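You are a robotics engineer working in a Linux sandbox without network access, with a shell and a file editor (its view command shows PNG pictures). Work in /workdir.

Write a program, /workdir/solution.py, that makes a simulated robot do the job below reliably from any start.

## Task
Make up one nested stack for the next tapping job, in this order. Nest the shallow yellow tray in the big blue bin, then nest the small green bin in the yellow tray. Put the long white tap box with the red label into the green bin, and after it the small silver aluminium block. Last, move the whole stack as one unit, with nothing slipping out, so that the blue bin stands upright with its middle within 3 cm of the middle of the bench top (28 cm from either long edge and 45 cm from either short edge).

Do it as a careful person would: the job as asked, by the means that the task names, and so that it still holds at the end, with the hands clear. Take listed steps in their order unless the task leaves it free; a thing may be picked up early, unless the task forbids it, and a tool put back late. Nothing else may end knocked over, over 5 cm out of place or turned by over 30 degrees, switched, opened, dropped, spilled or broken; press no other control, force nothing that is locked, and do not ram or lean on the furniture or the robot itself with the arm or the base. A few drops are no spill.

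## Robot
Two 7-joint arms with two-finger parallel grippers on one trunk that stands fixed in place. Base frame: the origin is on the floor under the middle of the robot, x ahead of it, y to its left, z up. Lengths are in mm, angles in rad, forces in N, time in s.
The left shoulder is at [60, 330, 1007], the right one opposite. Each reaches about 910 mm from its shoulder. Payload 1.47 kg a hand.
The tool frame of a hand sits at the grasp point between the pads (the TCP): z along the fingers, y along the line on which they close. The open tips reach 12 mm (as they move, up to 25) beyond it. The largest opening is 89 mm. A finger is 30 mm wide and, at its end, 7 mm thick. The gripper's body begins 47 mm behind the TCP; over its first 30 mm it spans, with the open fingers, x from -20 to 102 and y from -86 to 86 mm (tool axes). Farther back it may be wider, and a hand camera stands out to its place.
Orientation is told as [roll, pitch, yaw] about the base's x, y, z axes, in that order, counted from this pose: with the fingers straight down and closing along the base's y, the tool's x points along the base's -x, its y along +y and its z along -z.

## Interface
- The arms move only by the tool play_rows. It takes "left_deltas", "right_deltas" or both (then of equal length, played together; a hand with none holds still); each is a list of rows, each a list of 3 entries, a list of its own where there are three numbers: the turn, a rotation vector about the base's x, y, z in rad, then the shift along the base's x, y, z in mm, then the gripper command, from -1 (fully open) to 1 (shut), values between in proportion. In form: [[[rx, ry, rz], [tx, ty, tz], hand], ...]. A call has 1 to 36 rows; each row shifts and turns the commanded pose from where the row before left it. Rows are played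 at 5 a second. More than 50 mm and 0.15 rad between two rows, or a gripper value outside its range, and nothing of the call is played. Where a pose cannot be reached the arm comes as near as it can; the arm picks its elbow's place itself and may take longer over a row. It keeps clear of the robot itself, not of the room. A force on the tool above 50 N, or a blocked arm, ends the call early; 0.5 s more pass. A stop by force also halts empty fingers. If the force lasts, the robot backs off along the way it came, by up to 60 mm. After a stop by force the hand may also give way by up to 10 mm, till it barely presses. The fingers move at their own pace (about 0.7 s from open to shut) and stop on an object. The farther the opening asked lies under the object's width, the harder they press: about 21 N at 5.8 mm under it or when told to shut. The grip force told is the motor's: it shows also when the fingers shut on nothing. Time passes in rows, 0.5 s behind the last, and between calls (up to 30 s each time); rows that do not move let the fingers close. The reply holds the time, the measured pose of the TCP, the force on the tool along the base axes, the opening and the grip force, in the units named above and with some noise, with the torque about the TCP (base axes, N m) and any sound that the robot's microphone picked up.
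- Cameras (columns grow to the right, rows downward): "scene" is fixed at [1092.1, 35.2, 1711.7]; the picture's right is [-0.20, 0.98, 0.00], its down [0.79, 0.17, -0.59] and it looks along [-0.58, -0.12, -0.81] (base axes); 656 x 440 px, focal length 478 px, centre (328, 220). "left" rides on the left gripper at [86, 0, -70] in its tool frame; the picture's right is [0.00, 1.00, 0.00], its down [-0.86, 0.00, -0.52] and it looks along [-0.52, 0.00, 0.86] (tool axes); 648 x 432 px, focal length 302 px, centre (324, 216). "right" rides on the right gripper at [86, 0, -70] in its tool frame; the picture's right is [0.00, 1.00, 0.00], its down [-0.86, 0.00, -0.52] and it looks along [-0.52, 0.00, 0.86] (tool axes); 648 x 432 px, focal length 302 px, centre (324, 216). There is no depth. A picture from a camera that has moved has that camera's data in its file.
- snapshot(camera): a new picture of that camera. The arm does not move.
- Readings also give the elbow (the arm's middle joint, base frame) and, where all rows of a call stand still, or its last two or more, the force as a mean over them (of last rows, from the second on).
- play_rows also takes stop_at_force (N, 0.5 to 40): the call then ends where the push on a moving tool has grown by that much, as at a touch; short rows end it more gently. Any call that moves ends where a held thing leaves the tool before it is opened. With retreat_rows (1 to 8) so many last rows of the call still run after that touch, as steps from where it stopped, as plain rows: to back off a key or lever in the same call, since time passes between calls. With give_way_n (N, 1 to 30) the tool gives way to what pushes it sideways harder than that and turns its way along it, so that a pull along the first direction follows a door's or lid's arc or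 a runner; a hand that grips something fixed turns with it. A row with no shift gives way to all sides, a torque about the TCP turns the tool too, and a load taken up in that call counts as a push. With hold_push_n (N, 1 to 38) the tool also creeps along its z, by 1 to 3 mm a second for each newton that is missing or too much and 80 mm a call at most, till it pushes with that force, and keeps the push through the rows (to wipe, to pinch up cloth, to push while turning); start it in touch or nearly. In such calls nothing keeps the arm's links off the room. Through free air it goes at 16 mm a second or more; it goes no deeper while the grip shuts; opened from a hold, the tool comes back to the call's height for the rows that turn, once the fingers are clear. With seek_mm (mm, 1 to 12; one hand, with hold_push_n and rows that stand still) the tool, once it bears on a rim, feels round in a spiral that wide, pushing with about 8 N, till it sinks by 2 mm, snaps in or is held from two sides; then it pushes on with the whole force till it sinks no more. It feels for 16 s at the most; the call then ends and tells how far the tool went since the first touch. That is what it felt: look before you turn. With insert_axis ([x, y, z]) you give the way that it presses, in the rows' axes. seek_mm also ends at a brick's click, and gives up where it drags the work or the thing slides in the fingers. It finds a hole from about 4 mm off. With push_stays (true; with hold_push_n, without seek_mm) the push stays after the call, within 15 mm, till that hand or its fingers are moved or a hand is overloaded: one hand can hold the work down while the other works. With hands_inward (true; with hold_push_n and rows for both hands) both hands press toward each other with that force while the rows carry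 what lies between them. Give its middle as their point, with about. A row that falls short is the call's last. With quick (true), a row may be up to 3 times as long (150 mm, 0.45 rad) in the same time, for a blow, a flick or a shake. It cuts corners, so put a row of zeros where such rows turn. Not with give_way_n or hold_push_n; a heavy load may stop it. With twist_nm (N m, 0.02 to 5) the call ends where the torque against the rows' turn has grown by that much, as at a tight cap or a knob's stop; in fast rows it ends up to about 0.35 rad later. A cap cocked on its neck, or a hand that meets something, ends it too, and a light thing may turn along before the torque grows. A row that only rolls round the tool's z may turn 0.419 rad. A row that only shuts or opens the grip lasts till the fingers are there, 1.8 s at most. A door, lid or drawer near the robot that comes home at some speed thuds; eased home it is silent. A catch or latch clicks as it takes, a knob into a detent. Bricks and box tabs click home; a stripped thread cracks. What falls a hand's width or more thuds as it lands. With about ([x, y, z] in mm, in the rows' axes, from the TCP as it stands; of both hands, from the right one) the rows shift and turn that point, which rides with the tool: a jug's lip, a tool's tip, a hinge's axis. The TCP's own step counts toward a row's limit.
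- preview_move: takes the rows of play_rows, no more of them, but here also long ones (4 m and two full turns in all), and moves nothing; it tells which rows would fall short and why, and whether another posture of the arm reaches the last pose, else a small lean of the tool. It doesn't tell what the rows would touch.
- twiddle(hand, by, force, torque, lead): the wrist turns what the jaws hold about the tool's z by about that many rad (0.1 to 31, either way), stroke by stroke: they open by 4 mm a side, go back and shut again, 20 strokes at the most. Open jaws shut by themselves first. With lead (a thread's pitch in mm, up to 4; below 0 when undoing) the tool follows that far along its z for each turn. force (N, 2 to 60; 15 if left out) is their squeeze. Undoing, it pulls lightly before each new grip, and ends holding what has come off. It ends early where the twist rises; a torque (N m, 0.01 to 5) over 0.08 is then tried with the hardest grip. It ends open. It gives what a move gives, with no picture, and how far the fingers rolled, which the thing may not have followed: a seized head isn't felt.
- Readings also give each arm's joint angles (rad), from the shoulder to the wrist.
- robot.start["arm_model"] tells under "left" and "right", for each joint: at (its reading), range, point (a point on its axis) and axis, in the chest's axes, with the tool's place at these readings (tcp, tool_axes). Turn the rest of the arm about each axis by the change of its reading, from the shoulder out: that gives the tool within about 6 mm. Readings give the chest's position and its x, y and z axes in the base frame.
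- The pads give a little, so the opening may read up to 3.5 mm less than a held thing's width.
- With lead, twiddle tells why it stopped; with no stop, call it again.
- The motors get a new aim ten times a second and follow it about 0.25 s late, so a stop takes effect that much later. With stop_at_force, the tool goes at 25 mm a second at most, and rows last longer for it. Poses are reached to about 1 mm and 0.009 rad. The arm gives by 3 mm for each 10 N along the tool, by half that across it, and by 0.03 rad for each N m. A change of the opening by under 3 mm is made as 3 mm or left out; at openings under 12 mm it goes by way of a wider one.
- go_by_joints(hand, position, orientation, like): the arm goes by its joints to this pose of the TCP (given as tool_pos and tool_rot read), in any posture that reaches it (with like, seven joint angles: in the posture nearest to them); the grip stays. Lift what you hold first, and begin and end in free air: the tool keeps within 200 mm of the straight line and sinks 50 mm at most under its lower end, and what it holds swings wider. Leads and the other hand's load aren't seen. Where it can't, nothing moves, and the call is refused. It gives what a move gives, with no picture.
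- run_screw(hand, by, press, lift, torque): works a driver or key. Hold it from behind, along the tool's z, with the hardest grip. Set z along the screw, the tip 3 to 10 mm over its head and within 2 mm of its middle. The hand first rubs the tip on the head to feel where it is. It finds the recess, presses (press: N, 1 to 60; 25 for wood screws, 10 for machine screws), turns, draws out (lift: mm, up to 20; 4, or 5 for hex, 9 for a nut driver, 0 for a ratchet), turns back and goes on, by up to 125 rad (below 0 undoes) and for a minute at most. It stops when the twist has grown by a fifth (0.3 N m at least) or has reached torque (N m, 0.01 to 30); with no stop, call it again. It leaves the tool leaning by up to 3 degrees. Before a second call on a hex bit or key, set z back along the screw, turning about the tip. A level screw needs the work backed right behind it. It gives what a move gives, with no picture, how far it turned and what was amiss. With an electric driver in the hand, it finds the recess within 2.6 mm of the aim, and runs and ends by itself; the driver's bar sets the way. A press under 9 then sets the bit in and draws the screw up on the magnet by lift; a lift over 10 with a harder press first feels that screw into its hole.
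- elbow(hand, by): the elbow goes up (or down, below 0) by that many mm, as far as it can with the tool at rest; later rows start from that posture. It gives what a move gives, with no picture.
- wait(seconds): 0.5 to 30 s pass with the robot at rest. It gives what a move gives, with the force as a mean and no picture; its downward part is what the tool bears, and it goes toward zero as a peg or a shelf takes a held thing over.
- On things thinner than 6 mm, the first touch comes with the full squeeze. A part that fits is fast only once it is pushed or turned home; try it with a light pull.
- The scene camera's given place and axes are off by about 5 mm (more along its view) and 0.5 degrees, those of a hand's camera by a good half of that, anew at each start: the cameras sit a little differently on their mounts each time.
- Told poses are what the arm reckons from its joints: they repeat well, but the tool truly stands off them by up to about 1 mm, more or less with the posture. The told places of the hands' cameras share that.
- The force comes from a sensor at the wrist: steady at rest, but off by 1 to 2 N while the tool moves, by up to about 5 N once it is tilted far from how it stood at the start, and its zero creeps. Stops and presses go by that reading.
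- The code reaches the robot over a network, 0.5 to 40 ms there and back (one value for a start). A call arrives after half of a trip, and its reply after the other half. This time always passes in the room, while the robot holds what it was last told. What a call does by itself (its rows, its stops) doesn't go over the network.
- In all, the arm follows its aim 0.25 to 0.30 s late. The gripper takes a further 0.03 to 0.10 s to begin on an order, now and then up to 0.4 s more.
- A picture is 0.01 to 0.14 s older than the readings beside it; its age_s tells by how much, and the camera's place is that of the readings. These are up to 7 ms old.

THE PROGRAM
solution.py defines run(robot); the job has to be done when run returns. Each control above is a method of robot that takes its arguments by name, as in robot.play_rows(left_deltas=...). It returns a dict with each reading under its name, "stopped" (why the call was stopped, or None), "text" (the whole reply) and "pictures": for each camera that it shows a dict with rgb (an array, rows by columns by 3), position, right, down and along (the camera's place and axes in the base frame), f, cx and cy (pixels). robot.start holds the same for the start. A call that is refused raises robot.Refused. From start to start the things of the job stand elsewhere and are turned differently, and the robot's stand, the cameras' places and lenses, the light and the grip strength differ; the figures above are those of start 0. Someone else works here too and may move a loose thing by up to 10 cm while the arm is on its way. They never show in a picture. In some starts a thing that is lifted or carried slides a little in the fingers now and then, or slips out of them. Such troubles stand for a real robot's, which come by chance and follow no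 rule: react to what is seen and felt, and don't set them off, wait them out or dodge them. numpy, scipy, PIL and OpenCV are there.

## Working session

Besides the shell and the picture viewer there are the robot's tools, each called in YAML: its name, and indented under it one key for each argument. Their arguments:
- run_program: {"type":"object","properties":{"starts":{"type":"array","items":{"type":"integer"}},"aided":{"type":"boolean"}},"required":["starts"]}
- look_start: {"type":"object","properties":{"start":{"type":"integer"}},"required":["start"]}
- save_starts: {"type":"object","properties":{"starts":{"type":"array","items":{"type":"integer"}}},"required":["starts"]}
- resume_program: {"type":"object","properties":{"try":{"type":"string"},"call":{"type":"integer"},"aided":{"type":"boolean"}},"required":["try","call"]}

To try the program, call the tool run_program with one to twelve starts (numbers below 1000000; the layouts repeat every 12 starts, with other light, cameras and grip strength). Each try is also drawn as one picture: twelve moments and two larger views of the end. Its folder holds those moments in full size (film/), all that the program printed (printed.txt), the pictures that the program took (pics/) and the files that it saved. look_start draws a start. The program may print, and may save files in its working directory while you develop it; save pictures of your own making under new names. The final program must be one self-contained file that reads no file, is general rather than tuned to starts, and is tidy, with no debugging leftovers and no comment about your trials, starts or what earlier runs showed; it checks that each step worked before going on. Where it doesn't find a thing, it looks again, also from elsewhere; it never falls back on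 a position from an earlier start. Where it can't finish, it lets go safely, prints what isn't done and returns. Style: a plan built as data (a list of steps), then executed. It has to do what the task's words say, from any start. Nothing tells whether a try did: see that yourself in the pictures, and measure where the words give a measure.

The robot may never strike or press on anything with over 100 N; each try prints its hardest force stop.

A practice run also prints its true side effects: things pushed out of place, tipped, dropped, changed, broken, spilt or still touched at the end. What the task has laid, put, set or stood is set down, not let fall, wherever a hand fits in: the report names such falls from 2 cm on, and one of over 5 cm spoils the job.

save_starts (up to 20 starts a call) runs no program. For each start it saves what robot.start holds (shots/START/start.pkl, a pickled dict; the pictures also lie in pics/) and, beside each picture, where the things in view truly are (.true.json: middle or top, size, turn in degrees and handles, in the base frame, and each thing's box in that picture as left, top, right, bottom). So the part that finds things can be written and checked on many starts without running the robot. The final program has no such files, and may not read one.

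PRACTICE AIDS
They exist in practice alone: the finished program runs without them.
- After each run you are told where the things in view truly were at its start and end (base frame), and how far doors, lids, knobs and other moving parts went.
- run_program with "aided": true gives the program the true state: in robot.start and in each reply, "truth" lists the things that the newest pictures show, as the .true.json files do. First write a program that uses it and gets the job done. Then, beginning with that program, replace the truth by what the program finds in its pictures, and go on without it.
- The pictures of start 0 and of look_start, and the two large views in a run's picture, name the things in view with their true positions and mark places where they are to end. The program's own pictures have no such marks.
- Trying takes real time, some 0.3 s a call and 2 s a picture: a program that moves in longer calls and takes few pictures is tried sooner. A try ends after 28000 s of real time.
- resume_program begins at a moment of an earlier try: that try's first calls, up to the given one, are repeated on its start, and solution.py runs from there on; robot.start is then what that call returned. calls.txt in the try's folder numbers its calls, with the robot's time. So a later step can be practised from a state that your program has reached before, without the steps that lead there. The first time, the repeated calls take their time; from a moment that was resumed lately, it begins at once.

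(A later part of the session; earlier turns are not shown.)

run_program:
  starts: [120000,230401,341222,452043,563104,674009,785010,896011,907016,18021,529030,640031]

```text
start 120000: the program ran to its end; ended at 236 s after 160 calls; force stops 0; side effects: none; picture: runs/018_start120000/film.png
truly, at the start (base frame, mm): nut tray middle [673.0, -171.0, 796.0], turned 73.0 degrees; parts bin middle [444.0, 248.0, 816.0], turned 90.0 degrees; pass bin middle [400.0, -140.0, 806.0], turned 90.0 degrees; yellow nut tray top [673.0, -171.0, 780.0], turned 73.0 degrees; tap box middle [262.0, -84.0, 787.0], turned 133.0 degrees; aluminium test block middle [676.0, -4.0, 788.0], turned 132.0 degrees; first spare bench top top [490.0, -110.0, 776.0], turned 90.0 degrees; tape measure middle [280.0, -490.0, 809.0], turned 0.0 degrees
truly, at the end (base frame, mm): nut tray middle [494.0, -99.0, 799.0], turned 90.0 degrees; parts bin middle [493.0, -108.0, 816.0], turned 90.0 degrees; pass bin middle [495.0, -97.0, 812.0], turned 89.0 degrees; yellow nut tray top [494.0, -99.0, 783.0], turned 90.0 degrees; tap box middle [533.0, -98.0, 796.0], turned -91.0 degrees; aluminium test block middle [479.0, -97.0, 797.0], turned 89.0 degrees; first spare bench top top [490.0, -110.0, 776.0], turned 90.0 degrees; tape measure middle [280.0, -490.0, 809.0], turned 0.0 degrees
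truly, parts that move: first spare bench left drawer slides from 0 (shut) to 380 (open) mm: 0 at the start, 0 to 0 on the way, 0 at the end; first spare bench right drawer slides from 0 (shut) to 380 (open) mm: 0 at the start, 0 to 0 on the way, 0 at the end
The stack is made up and stands in the middle of the bench.

start 230401: the program ran to its end; ended at 231 s after 157 calls; force stops 0; side effects: none; picture: runs/018_start230401/film.png
truly, at the start (base frame, mm): nut tray middle [658.0, -247.0, 796.0], turned 70.0 degrees; parts bin middle [490.0, 138.0, 816.0], turned 90.0 degrees; pass bin middle [456.0, -141.0, 806.0], turned 0.0 degrees; yellow nut tray top [658.0, -247.0, 780.0], turned 70.0 degrees; tap box middle [343.0, 33.0, 787.0], turned -118.0 degrees; aluminium test block middle [690.0, 193.0, 788.0], turned 176.0 degrees; first spare bench top top [540.0, -160.0, 776.0], turned 90.0 degrees
truly, at the end (base frame, mm): nut tray middle [543.0, -147.0, 799.0], turned 90.0 degrees; parts bin middle [543.0, -157.0, 816.0], turned 90.0 degrees; pass bin middle [545.0, -146.0, 812.0], turned 90.0 degrees; yellow nut tray top [543.0, -147.0, 783.0], turned 90.0 degrees; tap box middle [583.0, -148.0, 796.0], turned -90.0 degrees; aluminium test block middle [531.0, -145.0, 797.0], turned 90.0 degrees; first spare bench top top [540.0, -160.0, 776.0], turned 90.0 degrees; tape measure middle [330.0, -540.0, 809.0], turned 0.0 degrees
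truly, parts that move: first spare bench right drawer slides from 0 (shut) to 380 (open) mm: 0 at the start, 0 to 0 on the way, 0 at the end
The stack is made up and stands in the middle of the bench.

start 341222: the program ran to its end; ended at 246 s after 175 calls; force stops 0; side effects: none; picture: runs/018_start341222/film.png
truly, at the start (base frame, mm): nut tray middle [600.0, -210.0, 796.0], turned 90.0 degrees; parts bin middle [447.0, 189.0, 816.0], turned 90.0 degrees; pass bin middle [315.0, -162.0, 806.0], turned -23.0 degrees; yellow nut tray top [600.0, -210.0, 780.0], turned 90.0 degrees; tap box middle [284.0, -19.0, 787.0], turned -5.0 degrees; aluminium test block middle [646.0, 40.0, 788.0], turned 54.0 degrees; first spare bench top top [490.0, -160.0, 776.0], turned 90.0 degrees
truly, at the end (base frame, mm): nut tray middle [490.0, -147.0, 799.0], turned 90.0 degrees; parts bin middle [491.0, -157.0, 816.0], turned 90.0 degrees; pass bin middle [491.0, -146.0, 812.0], turned 90.0 degrees; yellow nut tray top [490.0, -147.0, 783.0], turned 90.0 degrees; tap box middle [529.0, -147.0, 796.0], turned 90.0 degrees; aluminium test block middle [476.0, -146.0, 797.0], turned 90.0 degrees; first spare bench top top [490.0, -160.0, 776.0], turned 90.0 degrees; tape measure middle [280.0, -540.0, 809.0], turned 0.0 degrees
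truly, parts that move: first spare bench right drawer slides from 0 (shut) to 380 (open) mm: 0 at the start, 0 to 0 on the way, 0 at the end
While trying to nest the green bin in the yellow tray: the green bin is not where it was
While trying to put the tap box into the green bin: the tap box is not where it was
The stack is made up and stands in the middle of the bench.

start 452043: the program ran to its end; ended at 287 s after 192 calls; force stops 0; side effects: none; picture: runs/018_start452043/film.png
truly, at the start (base frame, mm): nut tray middle [742.0, -245.0, 796.0], turned -120.0 degrees; parts bin middle [655.0, 159.0, 816.0], turned 90.0 degrees; pass bin middle [459.0, -151.0, 806.0], turned 175.0 degrees; yellow nut tray top [742.0, -245.0, 780.0], turned -120.0 degrees; tap box middle [363.0, 56.0, 787.0], turned 73.0 degrees; aluminium test block middle [793.0, -39.0, 788.0], turned 26.0 degrees; first spare bench top top [590.0, -160.0, 776.0], turned 90.0 degrees
truly, at the end (base frame, mm): nut tray middle [591.0, -146.0, 799.0], turned -90.0 degrees; parts bin middle [592.0, -158.0, 816.0], turned 90.0 degrees; pass bin middle [592.0, -147.0, 812.0], turned -90.0 degrees; yellow nut tray top [591.0, -146.0, 783.0], turned -90.0 degrees; tap box middle [629.0, -148.0, 796.0], turned 90.0 degrees; aluminium test block middle [575.0, -147.0, 797.0], turned 90.0 degrees; first spare bench top top [590.0, -160.0, 776.0], turned 90.0 degrees; tape measure middle [380.0, -540.0, 809.0], turned 0.0 degrees
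truly, parts that move: first spare bench left drawer slides from 0 (shut) to 380 (open) mm: 0 at the start, 0 to 0 on the way, 0 at the end; first spare bench right drawer slides from 0 (shut) to 380 (open) mm: 0 at the start, 0 to 0 on the way, 0 at the end
While trying to nest the green bin in the yellow tray: the green bin is not where it was
The stack is made up and stands in the middle of the bench.

start 563104: the program ran to its end; ended at 237 s after 162 calls; force stops 0; side effects: none; picture: runs/018_start563104/film.png
truly, at the start (base frame, mm): nut tray middle [720.0, -230.0, 796.0], turned -113.0 degrees; parts bin middle [408.0, 202.0, 816.0], turned 90.0 degrees; pass bin middle [469.0, -191.0, 806.0], turned -85.0 degrees; yellow nut tray top [720.0, -230.0, 780.0], turned -113.0 degrees; tap box middle [470.0, -21.0, 787.0], turned -7.0 degrees; aluminium test block middle [674.0, 9.0, 788.0], turned 49.0 degrees; first spare bench top top [590.0, -160.0, 776.0], turned 90.0 degrees; tape measure middle [380.0, -540.0, 809.0], turned 0.0 degrees
truly, at the end (base frame, mm): nut tray middle [590.0, -145.0, 799.0], turned -90.0 degrees; parts bin middle [592.0, -156.0, 816.0], turned 90.0 degrees; pass bin middle [592.0, -146.0, 812.0], turned -89.0 degrees; yellow nut tray top [590.0, -145.0, 783.0], turned -90.0 degrees; tap box middle [629.0, -144.0, 796.0], turned 91.0 degrees; aluminium test block middle [575.0, -145.0, 797.0], turned 90.0 degrees; first spare bench top top [590.0, -160.0, 776.0], turned 90.0 degrees; tape measure middle [380.0, -540.0, 809.0], turned 0.0 degrees
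truly, parts that move: first spare bench right drawer slides from 0 (shut) to 380 (open) mm: 0 at the start, 0 to 0 on the way, 0 at the end
The stack is made up and stands in the middle of the bench.

start 674009: the program ran to its end; ended at 266 s after 183 calls; force stops 0; side effects: none; picture: runs/018_start674009/film.png
truly, at the start (base frame, mm): nut tray middle [650.0, -160.0, 796.0], turned 90.0 degrees; parts bin middle [610.0, 246.0, 816.0], turned 90.0 degrees; pass bin middle [407.0, -125.0, 806.0], turned -27.0 degrees; yellow nut tray top [650.0, -160.0, 780.0], turned 90.0 degrees; tap box middle [448.0, 274.0, 787.0], turned 37.0 degrees; aluminium test block middle [785.0, 37.0, 788.0], turned -169.0 degrees; first spare bench top top [540.0, -110.0, 776.0], turned 90.0 degrees; tape measure middle [330.0, -490.0, 809.0], turned 0.0 degrees
truly, at the end (base frame, mm): nut tray middle [540.0, -120.0, 799.0], turned 90.0 degrees; parts bin middle [540.0, -109.0, 816.0], turned 90.0 degrees; pass bin middle [541.0, -120.0, 812.0], turned 90.0 degrees; yellow nut tray top [540.0, -120.0, 783.0], turned 90.0 degrees; tap box middle [578.0, -121.0, 796.0], turned 90.0 degrees; aluminium test block middle [527.0, -120.0, 797.0], turned -90.0 degrees; first spare bench top top [540.0, -110.0, 776.0], turned 90.0 degrees; tape measure middle [330.0, -490.0, 809.0], turned 0.0 degrees
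truly, parts that move: first spare bench right drawer slides from 0 (shut) to 380 (open) mm: 0 at the start, 0 to 0 on the way, 0 at the end; first spare bench left drawer slides from 0 (shut) to 380 (open) mm: 0 at the start, 0 to 0 on the way, 0 at the end; first spare bench right door latch turns from 0 (shut) to 90 (open) degrees: 0 at the start, 0 to 0 on the way, 0 at the end
The stack is made up and stands in the middle of the bench.

start 785010: the program ran to its end; ended at 235 s after 171 calls; force stops 0; side effects: none; picture: runs/018_start785010/film.png
truly, at the start (base frame, mm): nut tray middle [661.0, -194.0, 796.0], turned 44.0 degrees; parts bin middle [538.0, 192.0, 816.0], turned 90.0 degrees; pass bin middle [337.0, -111.0, 806.0], turned -75.0 degrees; yellow nut tray top [661.0, -194.0, 780.0], turned 44.0 degrees; tap box middle [334.0, 188.0, 787.0], turned 144.0 degrees; aluminium test block middle [727.0, 108.0, 788.0], turned -133.0 degrees; first spare bench top top [540.0, -110.0, 776.0], turned 90.0 degrees; tape measure middle [330.0, -490.0, 809.0], turned 0.0 degrees
truly, at the end (base frame, mm): nut tray middle [548.0, -100.0, 799.0], turned 90.0 degrees; parts bin middle [542.0, -110.0, 816.0], turned 90.0 degrees; pass bin middle [548.0, -100.0, 812.0], turned -91.0 degrees; yellow nut tray top [548.0, -100.0, 783.0], turned 90.0 degrees; tap box middle [512.0, -101.0, 796.0], turned 89.0 degrees; aluminium test block middle [566.0, -100.0, 797.0], turned -91.0 degrees; first spare bench top top [540.0, -110.0, 776.0], turned 90.0 degrees; tape measure middle [330.0, -490.0, 809.0], turned 0.0 degrees
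While trying to put the block into the green bin: the aluminium block is not where it was
The stack is made up and stands in the middle of the bench.

start 896011: the program ran to its end; ended at 292 s after 195 calls; force stops 0; side effects: none; picture: runs/018_start896011/film.png
truly, at the start (base frame, mm): nut tray middle [713.0, -227.0, 796.0], turned 81.0 degrees; parts bin middle [473.0, 190.0, 816.0], turned 90.0 degrees; pass bin middle [363.0, -225.0, 806.0], turned -134.0 degrees; yellow nut tray top [713.0, -227.0, 780.0], turned 81.0 degrees; tap box middle [331.0, 129.0, 787.0], turned 67.0 degrees; aluminium test block middle [791.0, 216.0, 788.0], turned 8.0 degrees; first spare bench top top [540.0, -160.0, 776.0], turned 90.0 degrees; tape measure middle [330.0, -540.0, 809.0], turned 0.0 degrees
truly, at the end (base frame, mm): nut tray middle [543.0, -151.0, 799.0], turned 90.0 degrees; parts bin middle [543.0, -161.0, 816.0], turned 90.0 degrees; pass bin middle [543.0, -149.0, 812.0], turned -90.0 degrees; yellow nut tray top [543.0, -151.0, 783.0], turned 90.0 degrees; tap box middle [581.0, -150.0, 796.0], turned 90.0 degrees; aluminium test block middle [527.0, -149.0, 797.0], turned 89.0 degrees; first spare bench top top [540.0, -160.0, 776.0], turned 90.0 degrees; tape measure middle [330.0, -540.0, 809.0], turned 0.0 degrees
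truly, parts that move: first spare bench right drawer slides from 0 (shut) to 380 (open) mm: 0 at the start, 0 to 0 on the way, 0 at the end
While trying to nest the green bin in the yellow tray: the green bin is not where it was
The stack is made up and stands in the middle of the bench.

start 907016: the program ran to its end; ended at 242 s after 168 calls; force stops 0; side effects: none; picture: runs/018_start907016/film.png
truly, at the start (base frame, mm): nut tray middle [650.0, -262.0, 796.0], turned -74.0 degrees; parts bin middle [522.0, 121.0, 816.0], turned 90.0 degrees; pass bin middle [370.0, -202.0, 806.0], turned -106.0 degrees; yellow nut tray top [650.0, -262.0, 780.0], turned -74.0 degrees; tap box middle [300.0, 114.0, 787.0], turned -157.0 degrees; aluminium test block middle [746.0, 212.0, 788.0], turned 137.0 degrees; first spare bench top top [540.0, -160.0, 776.0], turned 90.0 degrees; tape measure middle [330.0, -540.0, 809.0], turned 0.0 degrees
truly, at the end (base frame, mm): nut tray middle [534.0, -148.0, 799.0], turned 90.0 degrees; parts bin middle [539.0, -158.0, 816.0], turned 90.0 degrees; pass bin middle [535.0, -147.0, 812.0], turned -90.0 degrees; yellow nut tray top [534.0, -148.0, 783.0], turned 90.0 degrees; tap box middle [573.0, -147.0, 796.0], turned -90.0 degrees; aluminium test block middle [519.0, -147.0, 797.0], turned 90.0 degrees; first spare bench top top [540.0, -160.0, 776.0], turned 90.0 degrees; tape measure middle [330.0, -540.0, 809.0], turned 0.0 degrees
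truly, parts that move: first spare bench right drawer slides from 0 (shut) to 380 (open) mm: 0 at the start, 0 to 0 on the way, 0 at the end
While trying to nest the yellow tray in the blue bin: the yellow tray is not where it was
The stack is made up and stands in the middle of the bench.

start 18021: the program ran to its end; ended at 232 s after 168 calls; force stops 0; side effects: none; picture: runs/018_start18021/film.png
truly, at the start (base frame, mm): nut tray middle [600.0, -160.0, 796.0], turned 90.0 degrees; parts bin middle [565.0, 214.0, 816.0], turned 90.0 degrees; pass bin middle [387.0, -150.0, 806.0], turned -50.0 degrees; yellow nut tray top [600.0, -160.0, 780.0], turned 90.0 degrees; tap box middle [305.0, 134.0, 787.0], turned -47.0 degrees; aluminium test block middle [708.0, -49.0, 788.0], turned -86.0 degrees; first spare bench top top [490.0, -110.0, 776.0], turned 90.0 degrees
truly, at the end (base frame, mm): nut tray middle [492.0, -118.0, 799.0], turned 91.0 degrees; parts bin middle [489.0, -108.0, 816.0], turned 90.0 degrees; pass bin middle [491.0, -118.0, 812.0], turned -89.0 degrees; yellow nut tray top [492.0, -118.0, 783.0], turned 91.0 degrees; tap box middle [454.0, -119.0, 796.0], turned -89.0 degrees; aluminium test block middle [509.0, -117.0, 797.0], turned -89.0 degrees; first spare bench top top [490.0, -110.0, 776.0], turned 90.0 degrees; tape measure middle [280.0, -490.0, 809.0], turned 0.0 degrees
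truly, parts that move: first spare bench left drawer slides from 0 (shut) to 380 (open) mm: 0 at the start, 0 to 0 on the way, 0 at the end; first spare bench right drawer slides from 0 (shut) to 380 (open) mm: 0 at the start, 0 to 0 on the way, 0 at the end
While trying to nest the yellow tray in the blue bin: the yellow tray is not where it was
The stack is made up and stands in the middle of the bench.

start 529030: the program ran to its end; ended at 232 s after 158 calls; force stops 0; side effects: none; picture: runs/018_start529030/film.png
truly, at the start (base frame, mm): nut tray middle [766.0, -237.0, 796.0], turned -52.0 degrees; parts bin middle [582.0, 122.0, 816.0], turned 90.0 degrees; pass bin middle [478.0, -199.0, 806.0], turned 78.0 degrees; yellow nut tray top [766.0, -237.0, 780.0], turned -52.0 degrees; tap box middle [367.0, 239.0, 787.0], turned -34.0 degrees; aluminium test block middle [803.0, 244.0, 788.0], turned 54.0 degrees; first spare bench top top [590.0, -160.0, 776.0], turned 90.0 degrees; tape measure middle [380.0, -540.0, 809.0], turned 0.0 degrees
truly, at the end (base frame, mm): nut tray middle [592.0, -151.0, 799.0], turned 90.0 degrees; parts bin middle [592.0, -161.0, 816.0], turned 90.0 degrees; pass bin middle [593.0, -150.0, 812.0], turned 90.0 degrees; yellow nut tray top [592.0, -151.0, 783.0], turned 90.0 degrees; tap box middle [555.0, -152.0, 796.0], turned -90.0 degrees; aluminium test block middle [608.0, -151.0, 797.0], turned 90.0 degrees; first spare bench top top [590.0, -160.0, 776.0], turned 90.0 degrees; tape measure middle [380.0, -540.0, 809.0], turned 0.0 degrees
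truly, parts that move: first spare bench left drawer slides from 0 (shut) to 380 (open) mm: 0 at the start, 0 to 0 on the way, 0 at the end; first spare bench right drawer slides from 0 (shut) to 380 (open) mm: 0 at the start, 0 to 0 on the way, 0 at the end
The stack is made up and stands in the middle of the bench.

start 640031: the program ran to its end; ended at 244 s after 169 calls; force stops 0; side effects: none; picture: runs/018_start640031/film.png
truly, at the start (base frame, mm): nut tray middle [747.0, -160.0, 796.0], turned -50.0 degrees; parts bin middle [418.0, 294.0, 816.0], turned 90.0 degrees; pass bin middle [439.0, -100.0, 806.0], turned -153.0 degrees; yellow nut tray top [747.0, -160.0, 780.0], turned -50.0 degrees; tap box middle [327.0, 96.0, 787.0], turned -88.0 degrees; aluminium test block middle [651.0, 8.0, 788.0], turned -93.0 degrees; first spare bench top top [590.0, -60.0, 776.0], turned 90.0 degrees; tape measure middle [380.0, -440.0, 809.0], turned 0.0 degrees
truly, at the end (base frame, mm): nut tray middle [590.0, -47.0, 799.0], turned 90.0 degrees; parts bin middle [590.0, -58.0, 816.0], turned 90.0 degrees; pass bin middle [591.0, -46.0, 812.0], turned -90.0 degrees; yellow nut tray top [590.0, -47.0, 783.0], turned 90.0 degrees; tap box middle [554.0, -47.0, 796.0], turned -90.0 degrees; aluminium test block middle [607.0, -45.0, 797.0], turned -90.0 degrees; first spare bench top top [590.0, -60.0, 776.0], turned 90.0 degrees; tape measure middle [380.0, -440.0, 809.0], turned 0.0 degrees
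truly, parts that move: first spare bench right drawer slides from 0 (shut) to 380 (open) mm: 0 at the start, 0 to 0 on the way, 0 at the end
While trying to nest the yellow tray in the blue bin: the yellow tray is not where it was
The stack is made up and stands in the middle of the bench.
```

View /workdir/runs/018_start341222/film.png

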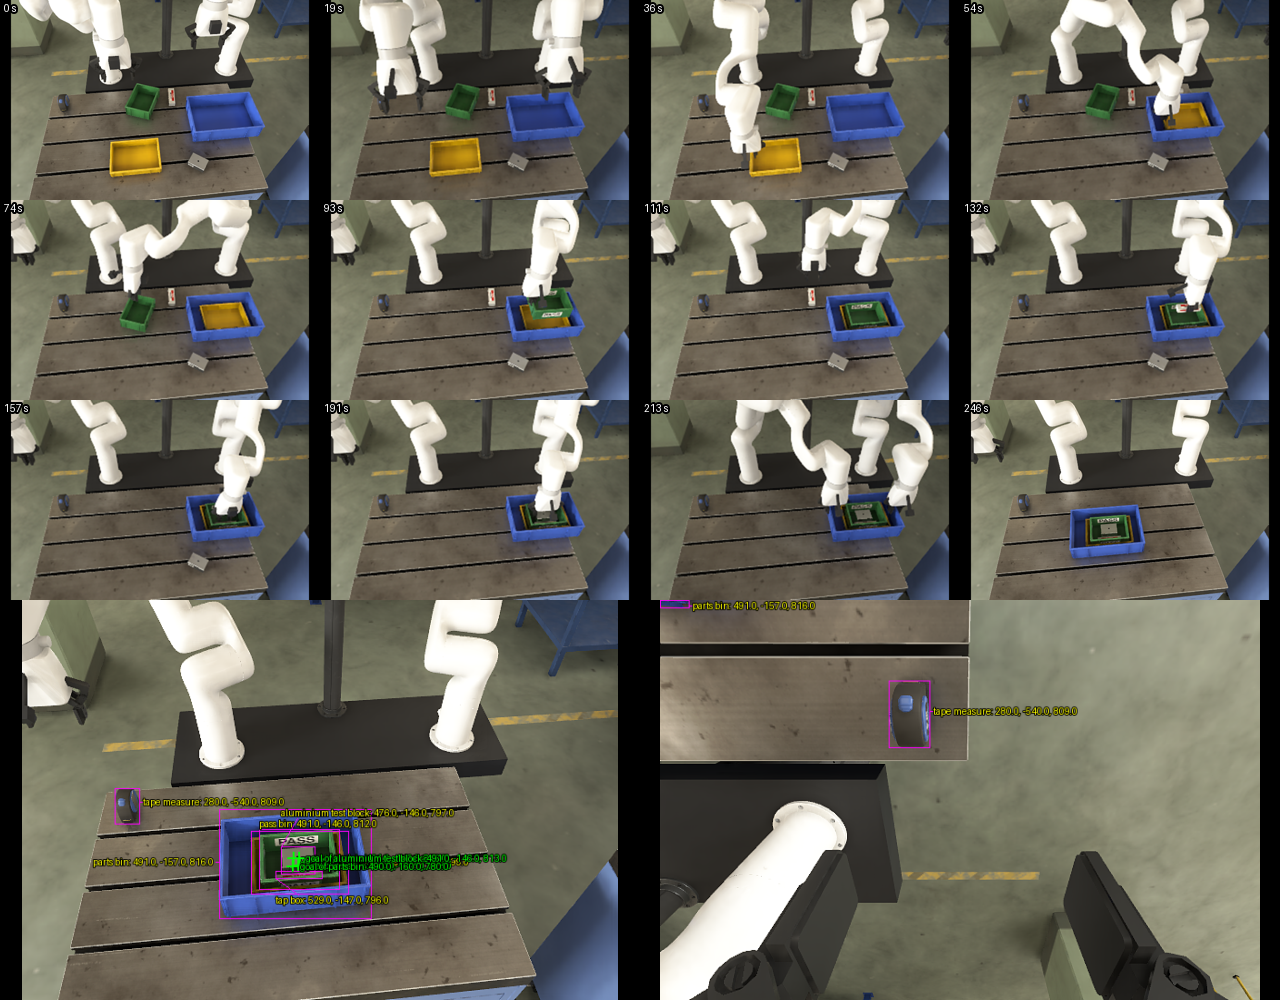

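run_program:
  starts: [777,31337,271828,314159,161803,999998,424242,86753,555555,602214,137036,8128]

```text
start 777: the program ran to its end; ended at 225 s after 159 calls; force stops 0; side effects: none; picture: runs/019_start777/film.png
truly, at the start (base frame, mm): nut tray middle [600.0, -160.0, 796.0], turned 90.0 degrees; parts bin middle [565.0, 214.0, 816.0], turned 90.0 degrees; pass bin middle [387.0, -150.0, 806.0], turned -50.0 degrees; yellow nut tray top [600.0, -160.0, 780.0], turned 90.0 degrees; tap box middle [305.0, 134.0, 787.0], turned -47.0 degrees; aluminium test block middle [708.0, -49.0, 788.0], turned -86.0 degrees; first spare bench top top [490.0, -110.0, 776.0], turned 90.0 degrees
truly, at the end (base frame, mm): nut tray middle [491.0, -96.0, 799.0], turned 90.0 degrees; parts bin middle [490.0, -107.0, 816.0], turned 90.0 degrees; pass bin middle [491.0, -98.0, 812.0], turned -89.0 degrees; yellow nut tray top [491.0, -96.0, 783.0], turned 90.0 degrees; tap box middle [455.0, -101.0, 796.0], turned -89.0 degrees; aluminium test block middle [509.0, -98.0, 797.0], turned -89.0 degrees; first spare bench top top [490.0, -110.0, 776.0], turned 90.0 degrees; tape measure middle [280.0, -490.0, 809.0], turned 0.0 degrees
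truly, parts that move: first spare bench left drawer slides from 0 (shut) to 380 (open) mm: 0 at the start, 0 to 0 on the way, 0 at the end; first spare bench right drawer slides from 0 (shut) to 380 (open) mm: 0 at the start, 0 to 0 on the way, 0 at the end; first spare bench right door latch turns from 0 (shut) to 90 (open) degrees: 0 at the start, 0 to 0 on the way, 0 at the end; first spare bench left door latch turns from 0 (shut) to 90 (open) degrees: 0 at the start, 0 to 0 on the way, 0 at the end
The stack is made up and stands in the middle of the bench.

start 31337: the program ran to its end; ended at 260 s after 182 calls; force stops 0; side effects: none; picture: runs/019_start31337/film.png
truly, at the start (base frame, mm): nut tray middle [650.0, -160.0, 796.0], turned 90.0 degrees; parts bin middle [610.0, 246.0, 816.0], turned 90.0 degrees; pass bin middle [407.0, -125.0, 806.0], turned -27.0 degrees; yellow nut tray top [650.0, -160.0, 780.0], turned 90.0 degrees; tap box middle [448.0, 274.0, 787.0], turned 37.0 degrees; aluminium test block middle [785.0, 37.0, 788.0], turned -169.0 degrees; first spare bench top top [540.0, -110.0, 776.0], turned 90.0 degrees
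truly, at the end (base frame, mm): nut tray middle [544.0, -117.0, 799.0], turned 91.0 degrees; parts bin middle [543.0, -107.0, 816.0], turned 90.0 degrees; pass bin middle [545.0, -117.0, 812.0], turned 91.0 degrees; yellow nut tray top [544.0, -117.0, 783.0], turned 91.0 degrees; tap box middle [583.0, -117.0, 796.0], turned 91.0 degrees; aluminium test block middle [531.0, -117.0, 797.0], turned -90.0 degrees; first spare bench top top [540.0, -110.0, 776.0], turned 90.0 degrees; tape measure middle [330.0, -490.0, 809.0], turned 0.0 degrees
truly, parts that move: first spare bench right drawer slides from 0 (shut) to 380 (open) mm: 0 at the start, 0 to 0 on the way, 0 at the end; first spare bench left drawer slides from 0 (shut) to 380 (open) mm: 0 at the start, 0 to 0 on the way, 0 at the end; first spare bench right door latch turns from 0 (shut) to 90 (open) degrees: 0 at the start, 0 to 0 on the way, 0 at the end
The stack is made up and stands in the middle of the bench.

start 271828: the program ran to its end; ended at 232 s after 158 calls; force stops 0; side effects: none; picture: runs/019_start271828/film.png
truly, at the start (base frame, mm): nut tray middle [720.0, -230.0, 796.0], turned -113.0 degrees; parts bin middle [408.0, 202.0, 816.0], turned 90.0 degrees; pass bin middle [469.0, -191.0, 806.0], turned -85.0 degrees; yellow nut tray top [720.0, -230.0, 780.0], turned -113.0 degrees; tap box middle [470.0, -21.0, 787.0], turned -7.0 degrees; aluminium test block middle [674.0, 9.0, 788.0], turned 49.0 degrees; first spare bench top top [590.0, -160.0, 776.0], turned 90.0 degrees
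truly, at the end (base frame, mm): nut tray middle [596.0, -146.0, 799.0], turned -90.0 degrees; parts bin middle [595.0, -157.0, 816.0], turned 90.0 degrees; pass bin middle [598.0, -147.0, 812.0], turned -89.0 degrees; yellow nut tray top [596.0, -146.0, 783.0], turned -90.0 degrees; tap box middle [636.0, -145.0, 796.0], turned 91.0 degrees; aluminium test block middle [583.0, -147.0, 797.0], turned 91.0 degrees; first spare bench top top [590.0, -160.0, 776.0], turned 90.0 degrees; tape measure middle [380.0, -540.0, 809.0], turned 0.0 degrees
The stack is made up and stands in the middle of the bench.

start 314159: the program ran to its end; ended at 225 s after 154 calls; force stops 0; side effects: none; picture: runs/019_start314159/film.png
truly, at the start (base frame, mm): nut tray middle [747.0, -160.0, 796.0], turned -50.0 degrees; parts bin middle [418.0, 294.0, 816.0], turned 90.0 degrees; pass bin middle [439.0, -100.0, 806.0], turned -153.0 degrees; yellow nut tray top [747.0, -160.0, 780.0], turned -50.0 degrees; tap box middle [327.0, 96.0, 787.0], turned -88.0 degrees; aluminium test block middle [651.0, 8.0, 788.0], turned -93.0 degrees; first spare bench top top [590.0, -60.0, 776.0], turned 90.0 degrees; tape measure middle [380.0, -440.0, 809.0], turned 0.0 degrees
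truly, at the end (base frame, mm): nut tray middle [590.0, -46.0, 799.0], turned 91.0 degrees; parts bin middle [590.0, -57.0, 816.0], turned 90.0 degrees; pass bin middle [591.0, -46.0, 812.0], turned -89.0 degrees; yellow nut tray top [590.0, -46.0, 783.0], turned 91.0 degrees; tap box middle [555.0, -47.0, 796.0], turned -89.0 degrees; aluminium test block middle [608.0, -46.0, 797.0], turned -89.0 degrees; first spare bench top top [590.0, -60.0, 776.0], turned 90.0 degrees; tape measure middle [380.0, -440.0, 809.0], turned 0.0 degrees
truly, parts that move: first spare bench left drawer slides from 0 (shut) to 380 (open) mm: 0 at the start, 0 to 0 on the way, 0 at the end; first spare bench right drawer slides from 0 (shut) to 380 (open) mm: 0 at the start, 0 to 0 on the way, 0 at the end
The stack is made up and stands in the middle of the bench.

start 161803: the program ran to its end; ended at 265 s after 183 calls; force stops 0; side effects: none; picture: runs/019_start161803/film.png
truly, at the start (base frame, mm): nut tray middle [713.0, -227.0, 796.0], turned 81.0 degrees; parts bin middle [473.0, 190.0, 816.0], turned 90.0 degrees; pass bin middle [363.0, -225.0, 806.0], turned -134.0 degrees; yellow nut tray top [713.0, -227.0, 780.0], turned 81.0 degrees; tap box middle [331.0, 129.0, 787.0], turned 67.0 degrees; aluminium test block middle [791.0, 216.0, 788.0], turned 8.0 degrees; first spare bench top top [540.0, -160.0, 776.0], turned 90.0 degrees
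truly, at the end (base frame, mm): nut tray middle [539.0, -148.0, 799.0], turned 90.0 degrees; parts bin middle [540.0, -159.0, 816.0], turned 90.0 degrees; pass bin middle [541.0, -149.0, 812.0], turned -89.0 degrees; yellow nut tray top [539.0, -148.0, 783.0], turned 90.0 degrees; tap box middle [578.0, -150.0, 796.0], turned 91.0 degrees; aluminium test block middle [527.0, -149.0, 797.0], turned 91.0 degrees; first spare bench top top [540.0, -160.0, 776.0], turned 90.0 degrees; tape measure middle [330.0, -540.0, 809.0], turned 0.0 degrees
truly, parts that move: first spare bench left drawer slides from 0 (shut) to 380 (open) mm: 0 at the start, 0 to 0 on the way, 0 at the end; first spare bench right drawer slides from 0 (shut) to 380 (open) mm: 0 at the start, 0 to 0 on the way, 0 at the end; first spare bench left door latch turns from 0 (shut) to 90 (open) degrees: 0 at the start, 0 to 0 on the way, 0 at the end
The stack is made up and stands in the middle of the bench.

start 999998: the program ran to its end; ended at 238 s after 160 calls; force stops 0; side effects: none; picture: runs/019_start999998/film.png
truly, at the start (base frame, mm): nut tray middle [600.0, -210.0, 796.0], turned 90.0 degrees; parts bin middle [447.0, 189.0, 816.0], turned 90.0 degrees; pass bin middle [315.0, -162.0, 806.0], turned -23.0 degrees; yellow nut tray top [600.0, -210.0, 780.0], turned 90.0 degrees; tap box middle [284.0, -19.0, 787.0], turned -5.0 degrees; aluminium test block middle [646.0, 40.0, 788.0], turned 54.0 degrees; first spare bench top top [490.0, -160.0, 776.0], turned 90.0 degrees; tape measure middle [280.0, -540.0, 809.0], turned 0.0 degrees
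truly, at the end (base frame, mm): nut tray middle [494.0, -145.0, 799.0], turned 90.0 degrees; parts bin middle [493.0, -157.0, 816.0], turned 90.0 degrees; pass bin middle [495.0, -146.0, 812.0], turned 89.0 degrees; yellow nut tray top [494.0, -145.0, 783.0], turned 90.0 degrees; tap box middle [533.0, -146.0, 796.0], turned 89.0 degrees; aluminium test block middle [481.0, -146.0, 797.0], turned 90.0 degrees; first spare bench top top [490.0, -160.0, 776.0], turned 90.0 degrees; tape measure middle [280.0, -540.0, 809.0], turned 0.0 degrees
truly, parts that move: first spare bench left drawer slides from 0 (shut) to 380 (open) mm: 0 at the start, 0 to 0 on the way, 0 at the end; first spare bench right drawer slides from 0 (shut) to 380 (open) mm: 0 at the start, 0 to 0 on the way, 0 at the end; first spare bench right door latch turns from 0 (shut) to 90 (open) degrees: 0 at the start, 0 to 0 on the way, 0 at the end
The stack is made up and stands in the middle of the bench.

start 424242: the program ran to its end; ended at 222 s after 157 calls; force stops 0; side effects: none; picture: runs/019_start424242/film.png
truly, at the start (base frame, mm): nut tray middle [661.0, -194.0, 796.0], turned 44.0 degrees; parts bin middle [538.0, 192.0, 816.0], turned 90.0 degrees; pass bin middle [337.0, -111.0, 806.0], turned -75.0 degrees; yellow nut tray top [661.0, -194.0, 780.0], turned 44.0 degrees; tap box middle [334.0, 188.0, 787.0], turned 144.0 degrees; aluminium test block middle [727.0, 108.0, 788.0], turned -133.0 degrees; first spare bench top top [540.0, -110.0, 776.0], turned 90.0 degrees; tape measure middle [330.0, -490.0, 809.0], turned 0.0 degrees
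truly, at the end (base frame, mm): nut tray middle [540.0, -98.0, 799.0], turned 90.0 degrees; parts bin middle [540.0, -109.0, 816.0], turned 90.0 degrees; pass bin middle [541.0, -97.0, 812.0], turned -90.0 degrees; yellow nut tray top [540.0, -98.0, 783.0], turned 90.0 degrees; tap box middle [505.0, -98.0, 796.0], turned 90.0 degrees; aluminium test block middle [557.0, -97.0, 797.0], turned -90.0 degrees; first spare bench top top [540.0, -110.0, 776.0], turned 90.0 degrees; tape measure middle [330.0, -490.0, 809.0], turned 0.0 degrees
truly, parts that move: first spare bench left drawer slides from 0 (shut) to 380 (open) mm: 0 at the start, 0 to 0 on the way, 0 at the end; first spare bench right drawer slides from 0 (shut) to 380 (open) mm: 0 at the start, 0 to 0 on the way, 0 at the end
The stack is made up and stands in the middle of the bench.

start 86753: the program ran to its end; ended at 260 s after 181 calls; force stops 0; side effects: none; picture: runs/019_start86753/film.png
truly, at the start (base frame, mm): nut tray middle [650.0, -160.0, 796.0], turned 90.0 degrees; parts bin middle [610.0, 246.0, 816.0], turned 90.0 degrees; pass bin middle [407.0, -125.0, 806.0], turned -27.0 degrees; yellow nut tray top [650.0, -160.0, 780.0], turned 90.0 degrees; tap box middle [448.0, 274.0, 787.0], turned 37.0 degrees; aluminium test block middle [785.0, 37.0, 788.0], turned -169.0 degrees; first spare bench top top [540.0, -110.0, 776.0], turned 90.0 degrees; tape measure middle [330.0, -490.0, 809.0], turned 0.0 degrees
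truly, at the end (base frame, mm): nut tray middle [540.0, -121.0, 799.0], turned 90.0 degrees; parts bin middle [540.0, -111.0, 816.0], turned 90.0 degrees; pass bin middle [540.0, -121.0, 812.0], turned 90.0 degrees; yellow nut tray top [540.0, -121.0, 783.0], turned 90.0 degrees; tap box middle [578.0, -121.0, 796.0], turned 90.0 degrees; aluminium test block middle [523.0, -121.0, 797.0], turned 90.0 degrees; first spare bench top top [540.0, -110.0, 776.0], turned 90.0 degrees; tape measure middle [330.0, -490.0, 809.0], turned 0.0 degrees
truly, parts that move: first spare bench right drawer slides from 0 (shut) to 380 (open) mm: 0 at the start, 0 to 0 on the way, 0 at the end; first spare bench left drawer slides from 0 (shut) to 380 (open) mm: 0 at the start, 0 to 0 on the way, 0 at the end; first spare bench right door latch turns from 0 (shut) to 90 (open) degrees: 0 at the start, 0 to 0 on the way, 0 at the end
The stack is made up and stands in the middle of the bench.

start 555555: the program ran to its end; ended at 275 s after 186 calls; force stops 0; side effects: none; picture: runs/019_start555555/film.png
truly, at the start (base frame, mm): nut tray middle [742.0, -245.0, 796.0], turned -120.0 degrees; parts bin middle [655.0, 159.0, 816.0], turned 90.0 degrees; pass bin middle [459.0, -151.0, 806.0], turned 175.0 degrees; yellow nut tray top [742.0, -245.0, 780.0], turned -120.0 degrees; tap box middle [363.0, 56.0, 787.0], turned 73.0 degrees; aluminium test block middle [793.0, -39.0, 788.0], turned 26.0 degrees; first spare bench top top [590.0, -160.0, 776.0], turned 90.0 degrees; tape measure middle [380.0, -540.0, 809.0], turned 0.0 degrees
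truly, at the end (base frame, mm): nut tray middle [593.0, -150.0, 799.0], turned -90.0 degrees; parts bin middle [592.0, -160.0, 816.0], turned 90.0 degrees; pass bin middle [592.0, -149.0, 812.0], turned -89.0 degrees; yellow nut tray top [593.0, -150.0, 783.0], turned -90.0 degrees; tap box middle [554.0, -151.0, 796.0], turned 91.0 degrees; aluminium test block middle [607.0, -149.0, 797.0], turned 91.0 degrees; first spare bench top top [590.0, -160.0, 776.0], turned 90.0 degrees; tape measure middle [380.0, -540.0, 809.0], turned 0.0 degrees
truly, parts that move: first spare bench left drawer slides from 0 (shut) to 380 (open) mm: 0 at the start, 0 to 0 on the way, 0 at the end; first spare bench right drawer slides from 0 (shut) to 380 (open) mm: 0 at the start, 0 to 0 on the way, 0 at the end; first spare bench right door latch turns from 0 (shut) to 90 (open) degrees: 0 at the start, 0 to 0 on the way, 0 at the end
The stack is made up and stands in the middle of the bench.

start 602214: the program ran to its end; ended at 233 s after 170 calls; force stops 0; side effects: none; picture: runs/019_start602214/film.png
truly, at the start (base frame, mm): nut tray middle [661.0, -194.0, 796.0], turned 44.0 degrees; parts bin middle [538.0, 192.0, 816.0], turned 90.0 degrees; pass bin middle [337.0, -111.0, 806.0], turned -75.0 degrees; yellow nut tray top [661.0, -194.0, 780.0], turned 44.0 degrees; tap box middle [334.0, 188.0, 787.0], turned 144.0 degrees; aluminium test block middle [727.0, 108.0, 788.0], turned -133.0 degrees; first spare bench top top [540.0, -110.0, 776.0], turned 90.0 degrees; tape measure middle [330.0, -490.0, 809.0], turned 0.0 degrees
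truly, at the end (base frame, mm): nut tray middle [538.0, -96.0, 799.0], turned 91.0 degrees; parts bin middle [539.0, -108.0, 816.0], turned 91.0 degrees; pass bin middle [539.0, -95.0, 812.0], turned -89.0 degrees; yellow nut tray top [538.0, -96.0, 783.0], turned 91.0 degrees; tap box middle [502.0, -94.0, 796.0], turned 91.0 degrees; aluminium test block middle [554.0, -96.0, 797.0], turned -89.0 degrees; first spare bench top top [540.0, -110.0, 776.0], turned 90.0 degrees; tape measure middle [330.0, -490.0, 809.0], turned 0.0 degrees
truly, parts that move: first spare bench left drawer slides from 0 (shut) to 380 (open) mm: 0 at the start, 0 to 0 on the way, 0 at the end; first spare bench right drawer slides from 0 (shut) to 380 (open) mm: 0 at the start, 0 to 0 on the way, 0 at the end
While trying to put the tap box into the green bin: the tap box is not where it was
The stack is made up and stands in the middle of the bench.

start 137036: the program ran to its end; ended at 231 s after 158 calls; force stops 0; side effects: none; picture: runs/019_start137036/film.png
truly, at the start (base frame, mm): nut tray middle [650.0, -262.0, 796.0], turned -74.0 degrees; parts bin middle [522.0, 121.0, 816.0], turned 90.0 degrees; pass bin middle [370.0, -202.0, 806.0], turned -106.0 degrees; yellow nut tray top [650.0, -262.0, 780.0], turned -74.0 degrees; tap box middle [300.0, 114.0, 787.0], turned -157.0 degrees; aluminium test block middle [746.0, 212.0, 788.0], turned 137.0 degrees; first spare bench top top [540.0, -160.0, 776.0], turned 90.0 degrees
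truly, at the end (base frame, mm): nut tray middle [542.0, -150.0, 799.0], turned -90.0 degrees; parts bin middle [542.0, -160.0, 816.0], turned 90.0 degrees; pass bin middle [542.0, -149.0, 812.0], turned -90.0 degrees; yellow nut tray top [542.0, -150.0, 783.0], turned -90.0 degrees; tap box middle [580.0, -150.0, 796.0], turned -91.0 degrees; aluminium test block middle [527.0, -149.0, 797.0], turned 89.0 degrees; first spare bench top top [540.0, -160.0, 776.0], turned 90.0 degrees; tape measure middle [330.0, -540.0, 809.0], turned 0.0 degrees
truly, parts that move: first spare bench left drawer slides from 0 (shut) to 380 (open) mm: 0 at the start, 0 to 0 on the way, 0 at the end; first spare bench right drawer slides from 0 (shut) to 380 (open) mm: 0 at the start, 0 to 0 on the way, 0 at the end
The stack is made up and stands in the middle of the bench.

start 8128: the program ran to its end; ended at 236 s after 160 calls; force stops 0; side effects: none; picture: runs/019_start8128/film.png
truly, at the start (base frame, mm): nut tray middle [720.0, -230.0, 796.0], turned -113.0 degrees; parts bin middle [408.0, 202.0, 816.0], turned 90.0 degrees; pass bin middle [469.0, -191.0, 806.0], turned -85.0 degrees; yellow nut tray top [720.0, -230.0, 780.0], turned -113.0 degrees; tap box middle [470.0, -21.0, 787.0], turned -7.0 degrees; aluminium test block middle [674.0, 9.0, 788.0], turned 49.0 degrees; first spare bench top top [590.0, -160.0, 776.0], turned 90.0 degrees; tape measure middle [380.0, -540.0, 809.0], turned 0.0 degrees
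truly, at the end (base frame, mm): nut tray middle [591.0, -150.0, 799.0], turned -90.0 degrees; parts bin middle [590.0, -159.0, 816.0], turned 90.0 degrees; pass bin middle [593.0, -150.0, 812.0], turned -90.0 degrees; yellow nut tray top [591.0, -150.0, 783.0], turned -90.0 degrees; tap box middle [630.0, -150.0, 796.0], turned 90.0 degrees; aluminium test block middle [577.0, -150.0, 797.0], turned 90.0 degrees; first spare bench top top [590.0, -160.0, 776.0], turned 90.0 degrees; tape measure middle [380.0, -540.0, 809.0], turned 0.0 degrees
truly, parts that move: first spare bench left drawer slides from 0 (shut) to 380 (open) mm: 0 at the start, 0 to 0 on the way, 0 at the end; first spare bench right drawer slides from 0 (shut) to 380 (open) mm: 0 at the start, 0 to 0 on the way, 0 at the end
The stack is made up and stands in the middle of the bench.
```

```bash
cd /workdir; md5sum solution.py; ls runs/019_start777/pics | tail -4; grep -l "While" runs/018_*/printed.txt runs/019_*/printed.txt | wc -l; cat runs/018_*/printed.txt runs/019_*/printed.txt | sort | uniq -c; python - <<'E'
import glob,cv2,numpy as np
ims=[]
for d in sorted(glob.glob('runs/018_*'))+sorted(glob.glob('runs/019_*')):
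    p=sorted(glob.glob(d+'/pics/*.png'))[-1]; im=cv2.resize(cv2.imread(p),(324,216),interpolation=cv2.INTER_AREA)
    cv2.putText(im,d.split('start')[-1],(4,16),0,.55,(255,255,255),2); ims.append(im)
cv2.imwrite('dev/a.png',np.vstack([np.hstack(ims[i:i+4]) for i in range(0,24,4)]))
E
```

```text
649c9dd23326a0160f2a90a9ee12eb4d  solution.py
180_right.json
180_right.png
185_left.json
185_left.png
8
     24 The stack is made up and stands in the middle of the bench.
      3 While trying to nest the green bin in the yellow tray: the green bin is not where it was
      3 While trying to nest the yellow tray in the blue bin: the yellow tray is not where it was
      1 While trying to put the block into the green bin: the aluminium block is not where it was
      2 While trying to put the tap box into the green bin: the tap box is not where it was
```

View /workdir/dev/a.png

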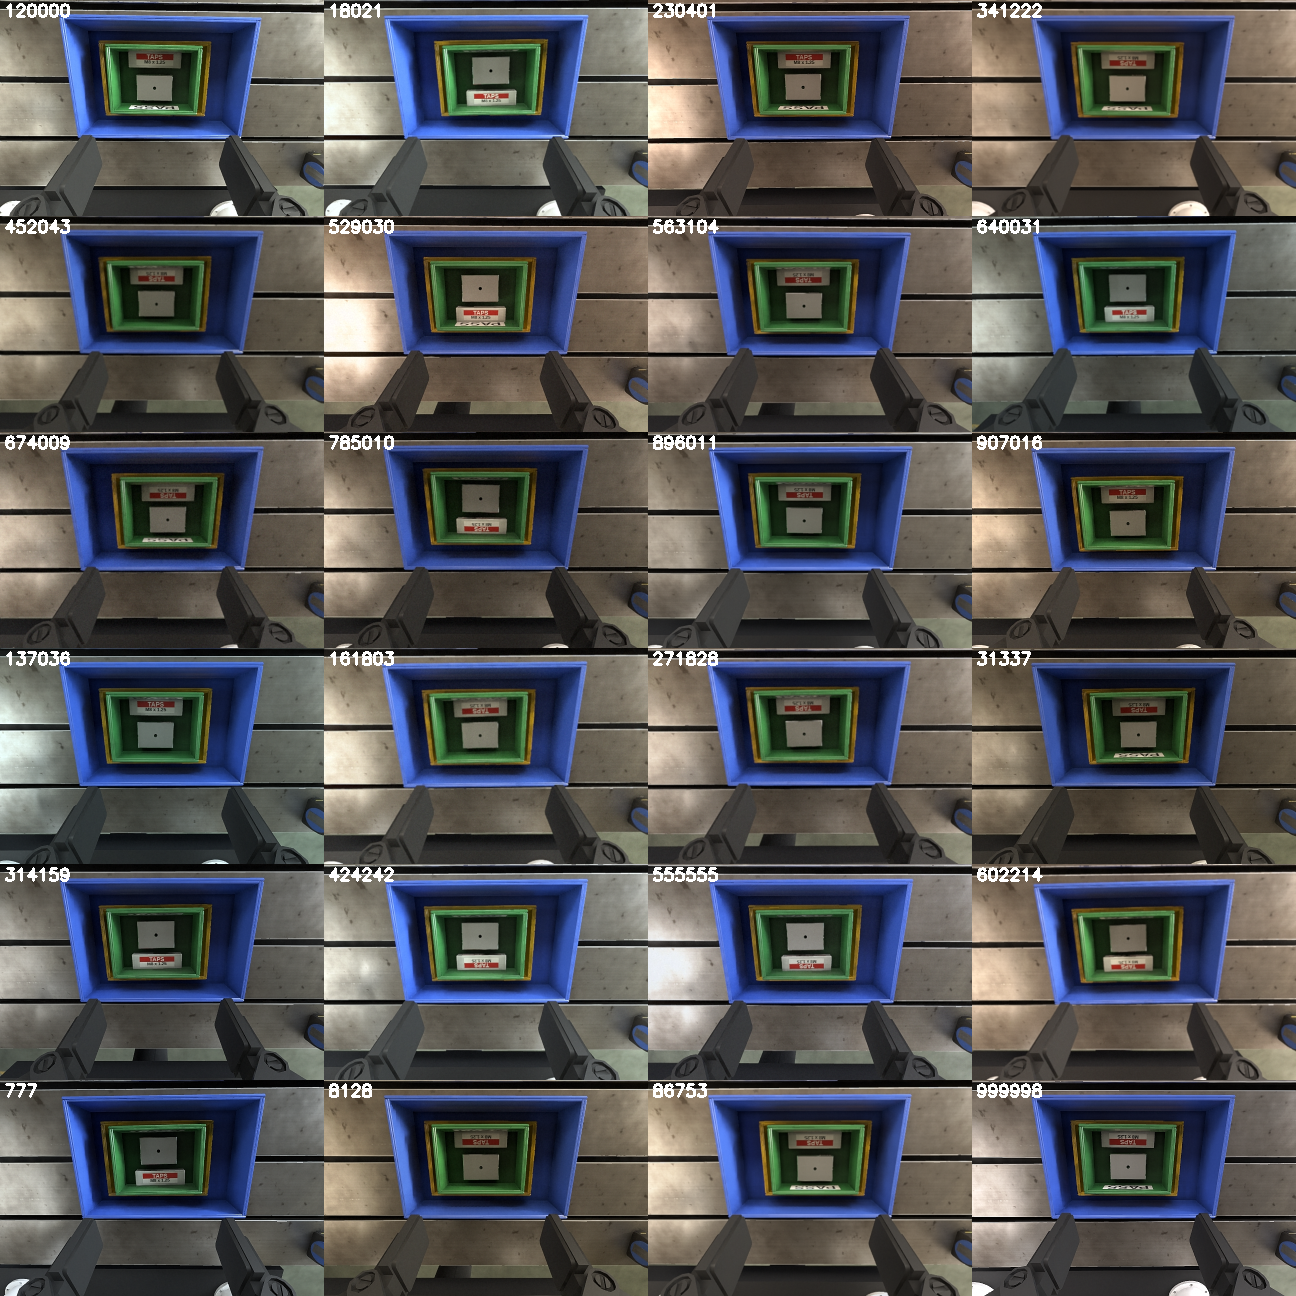

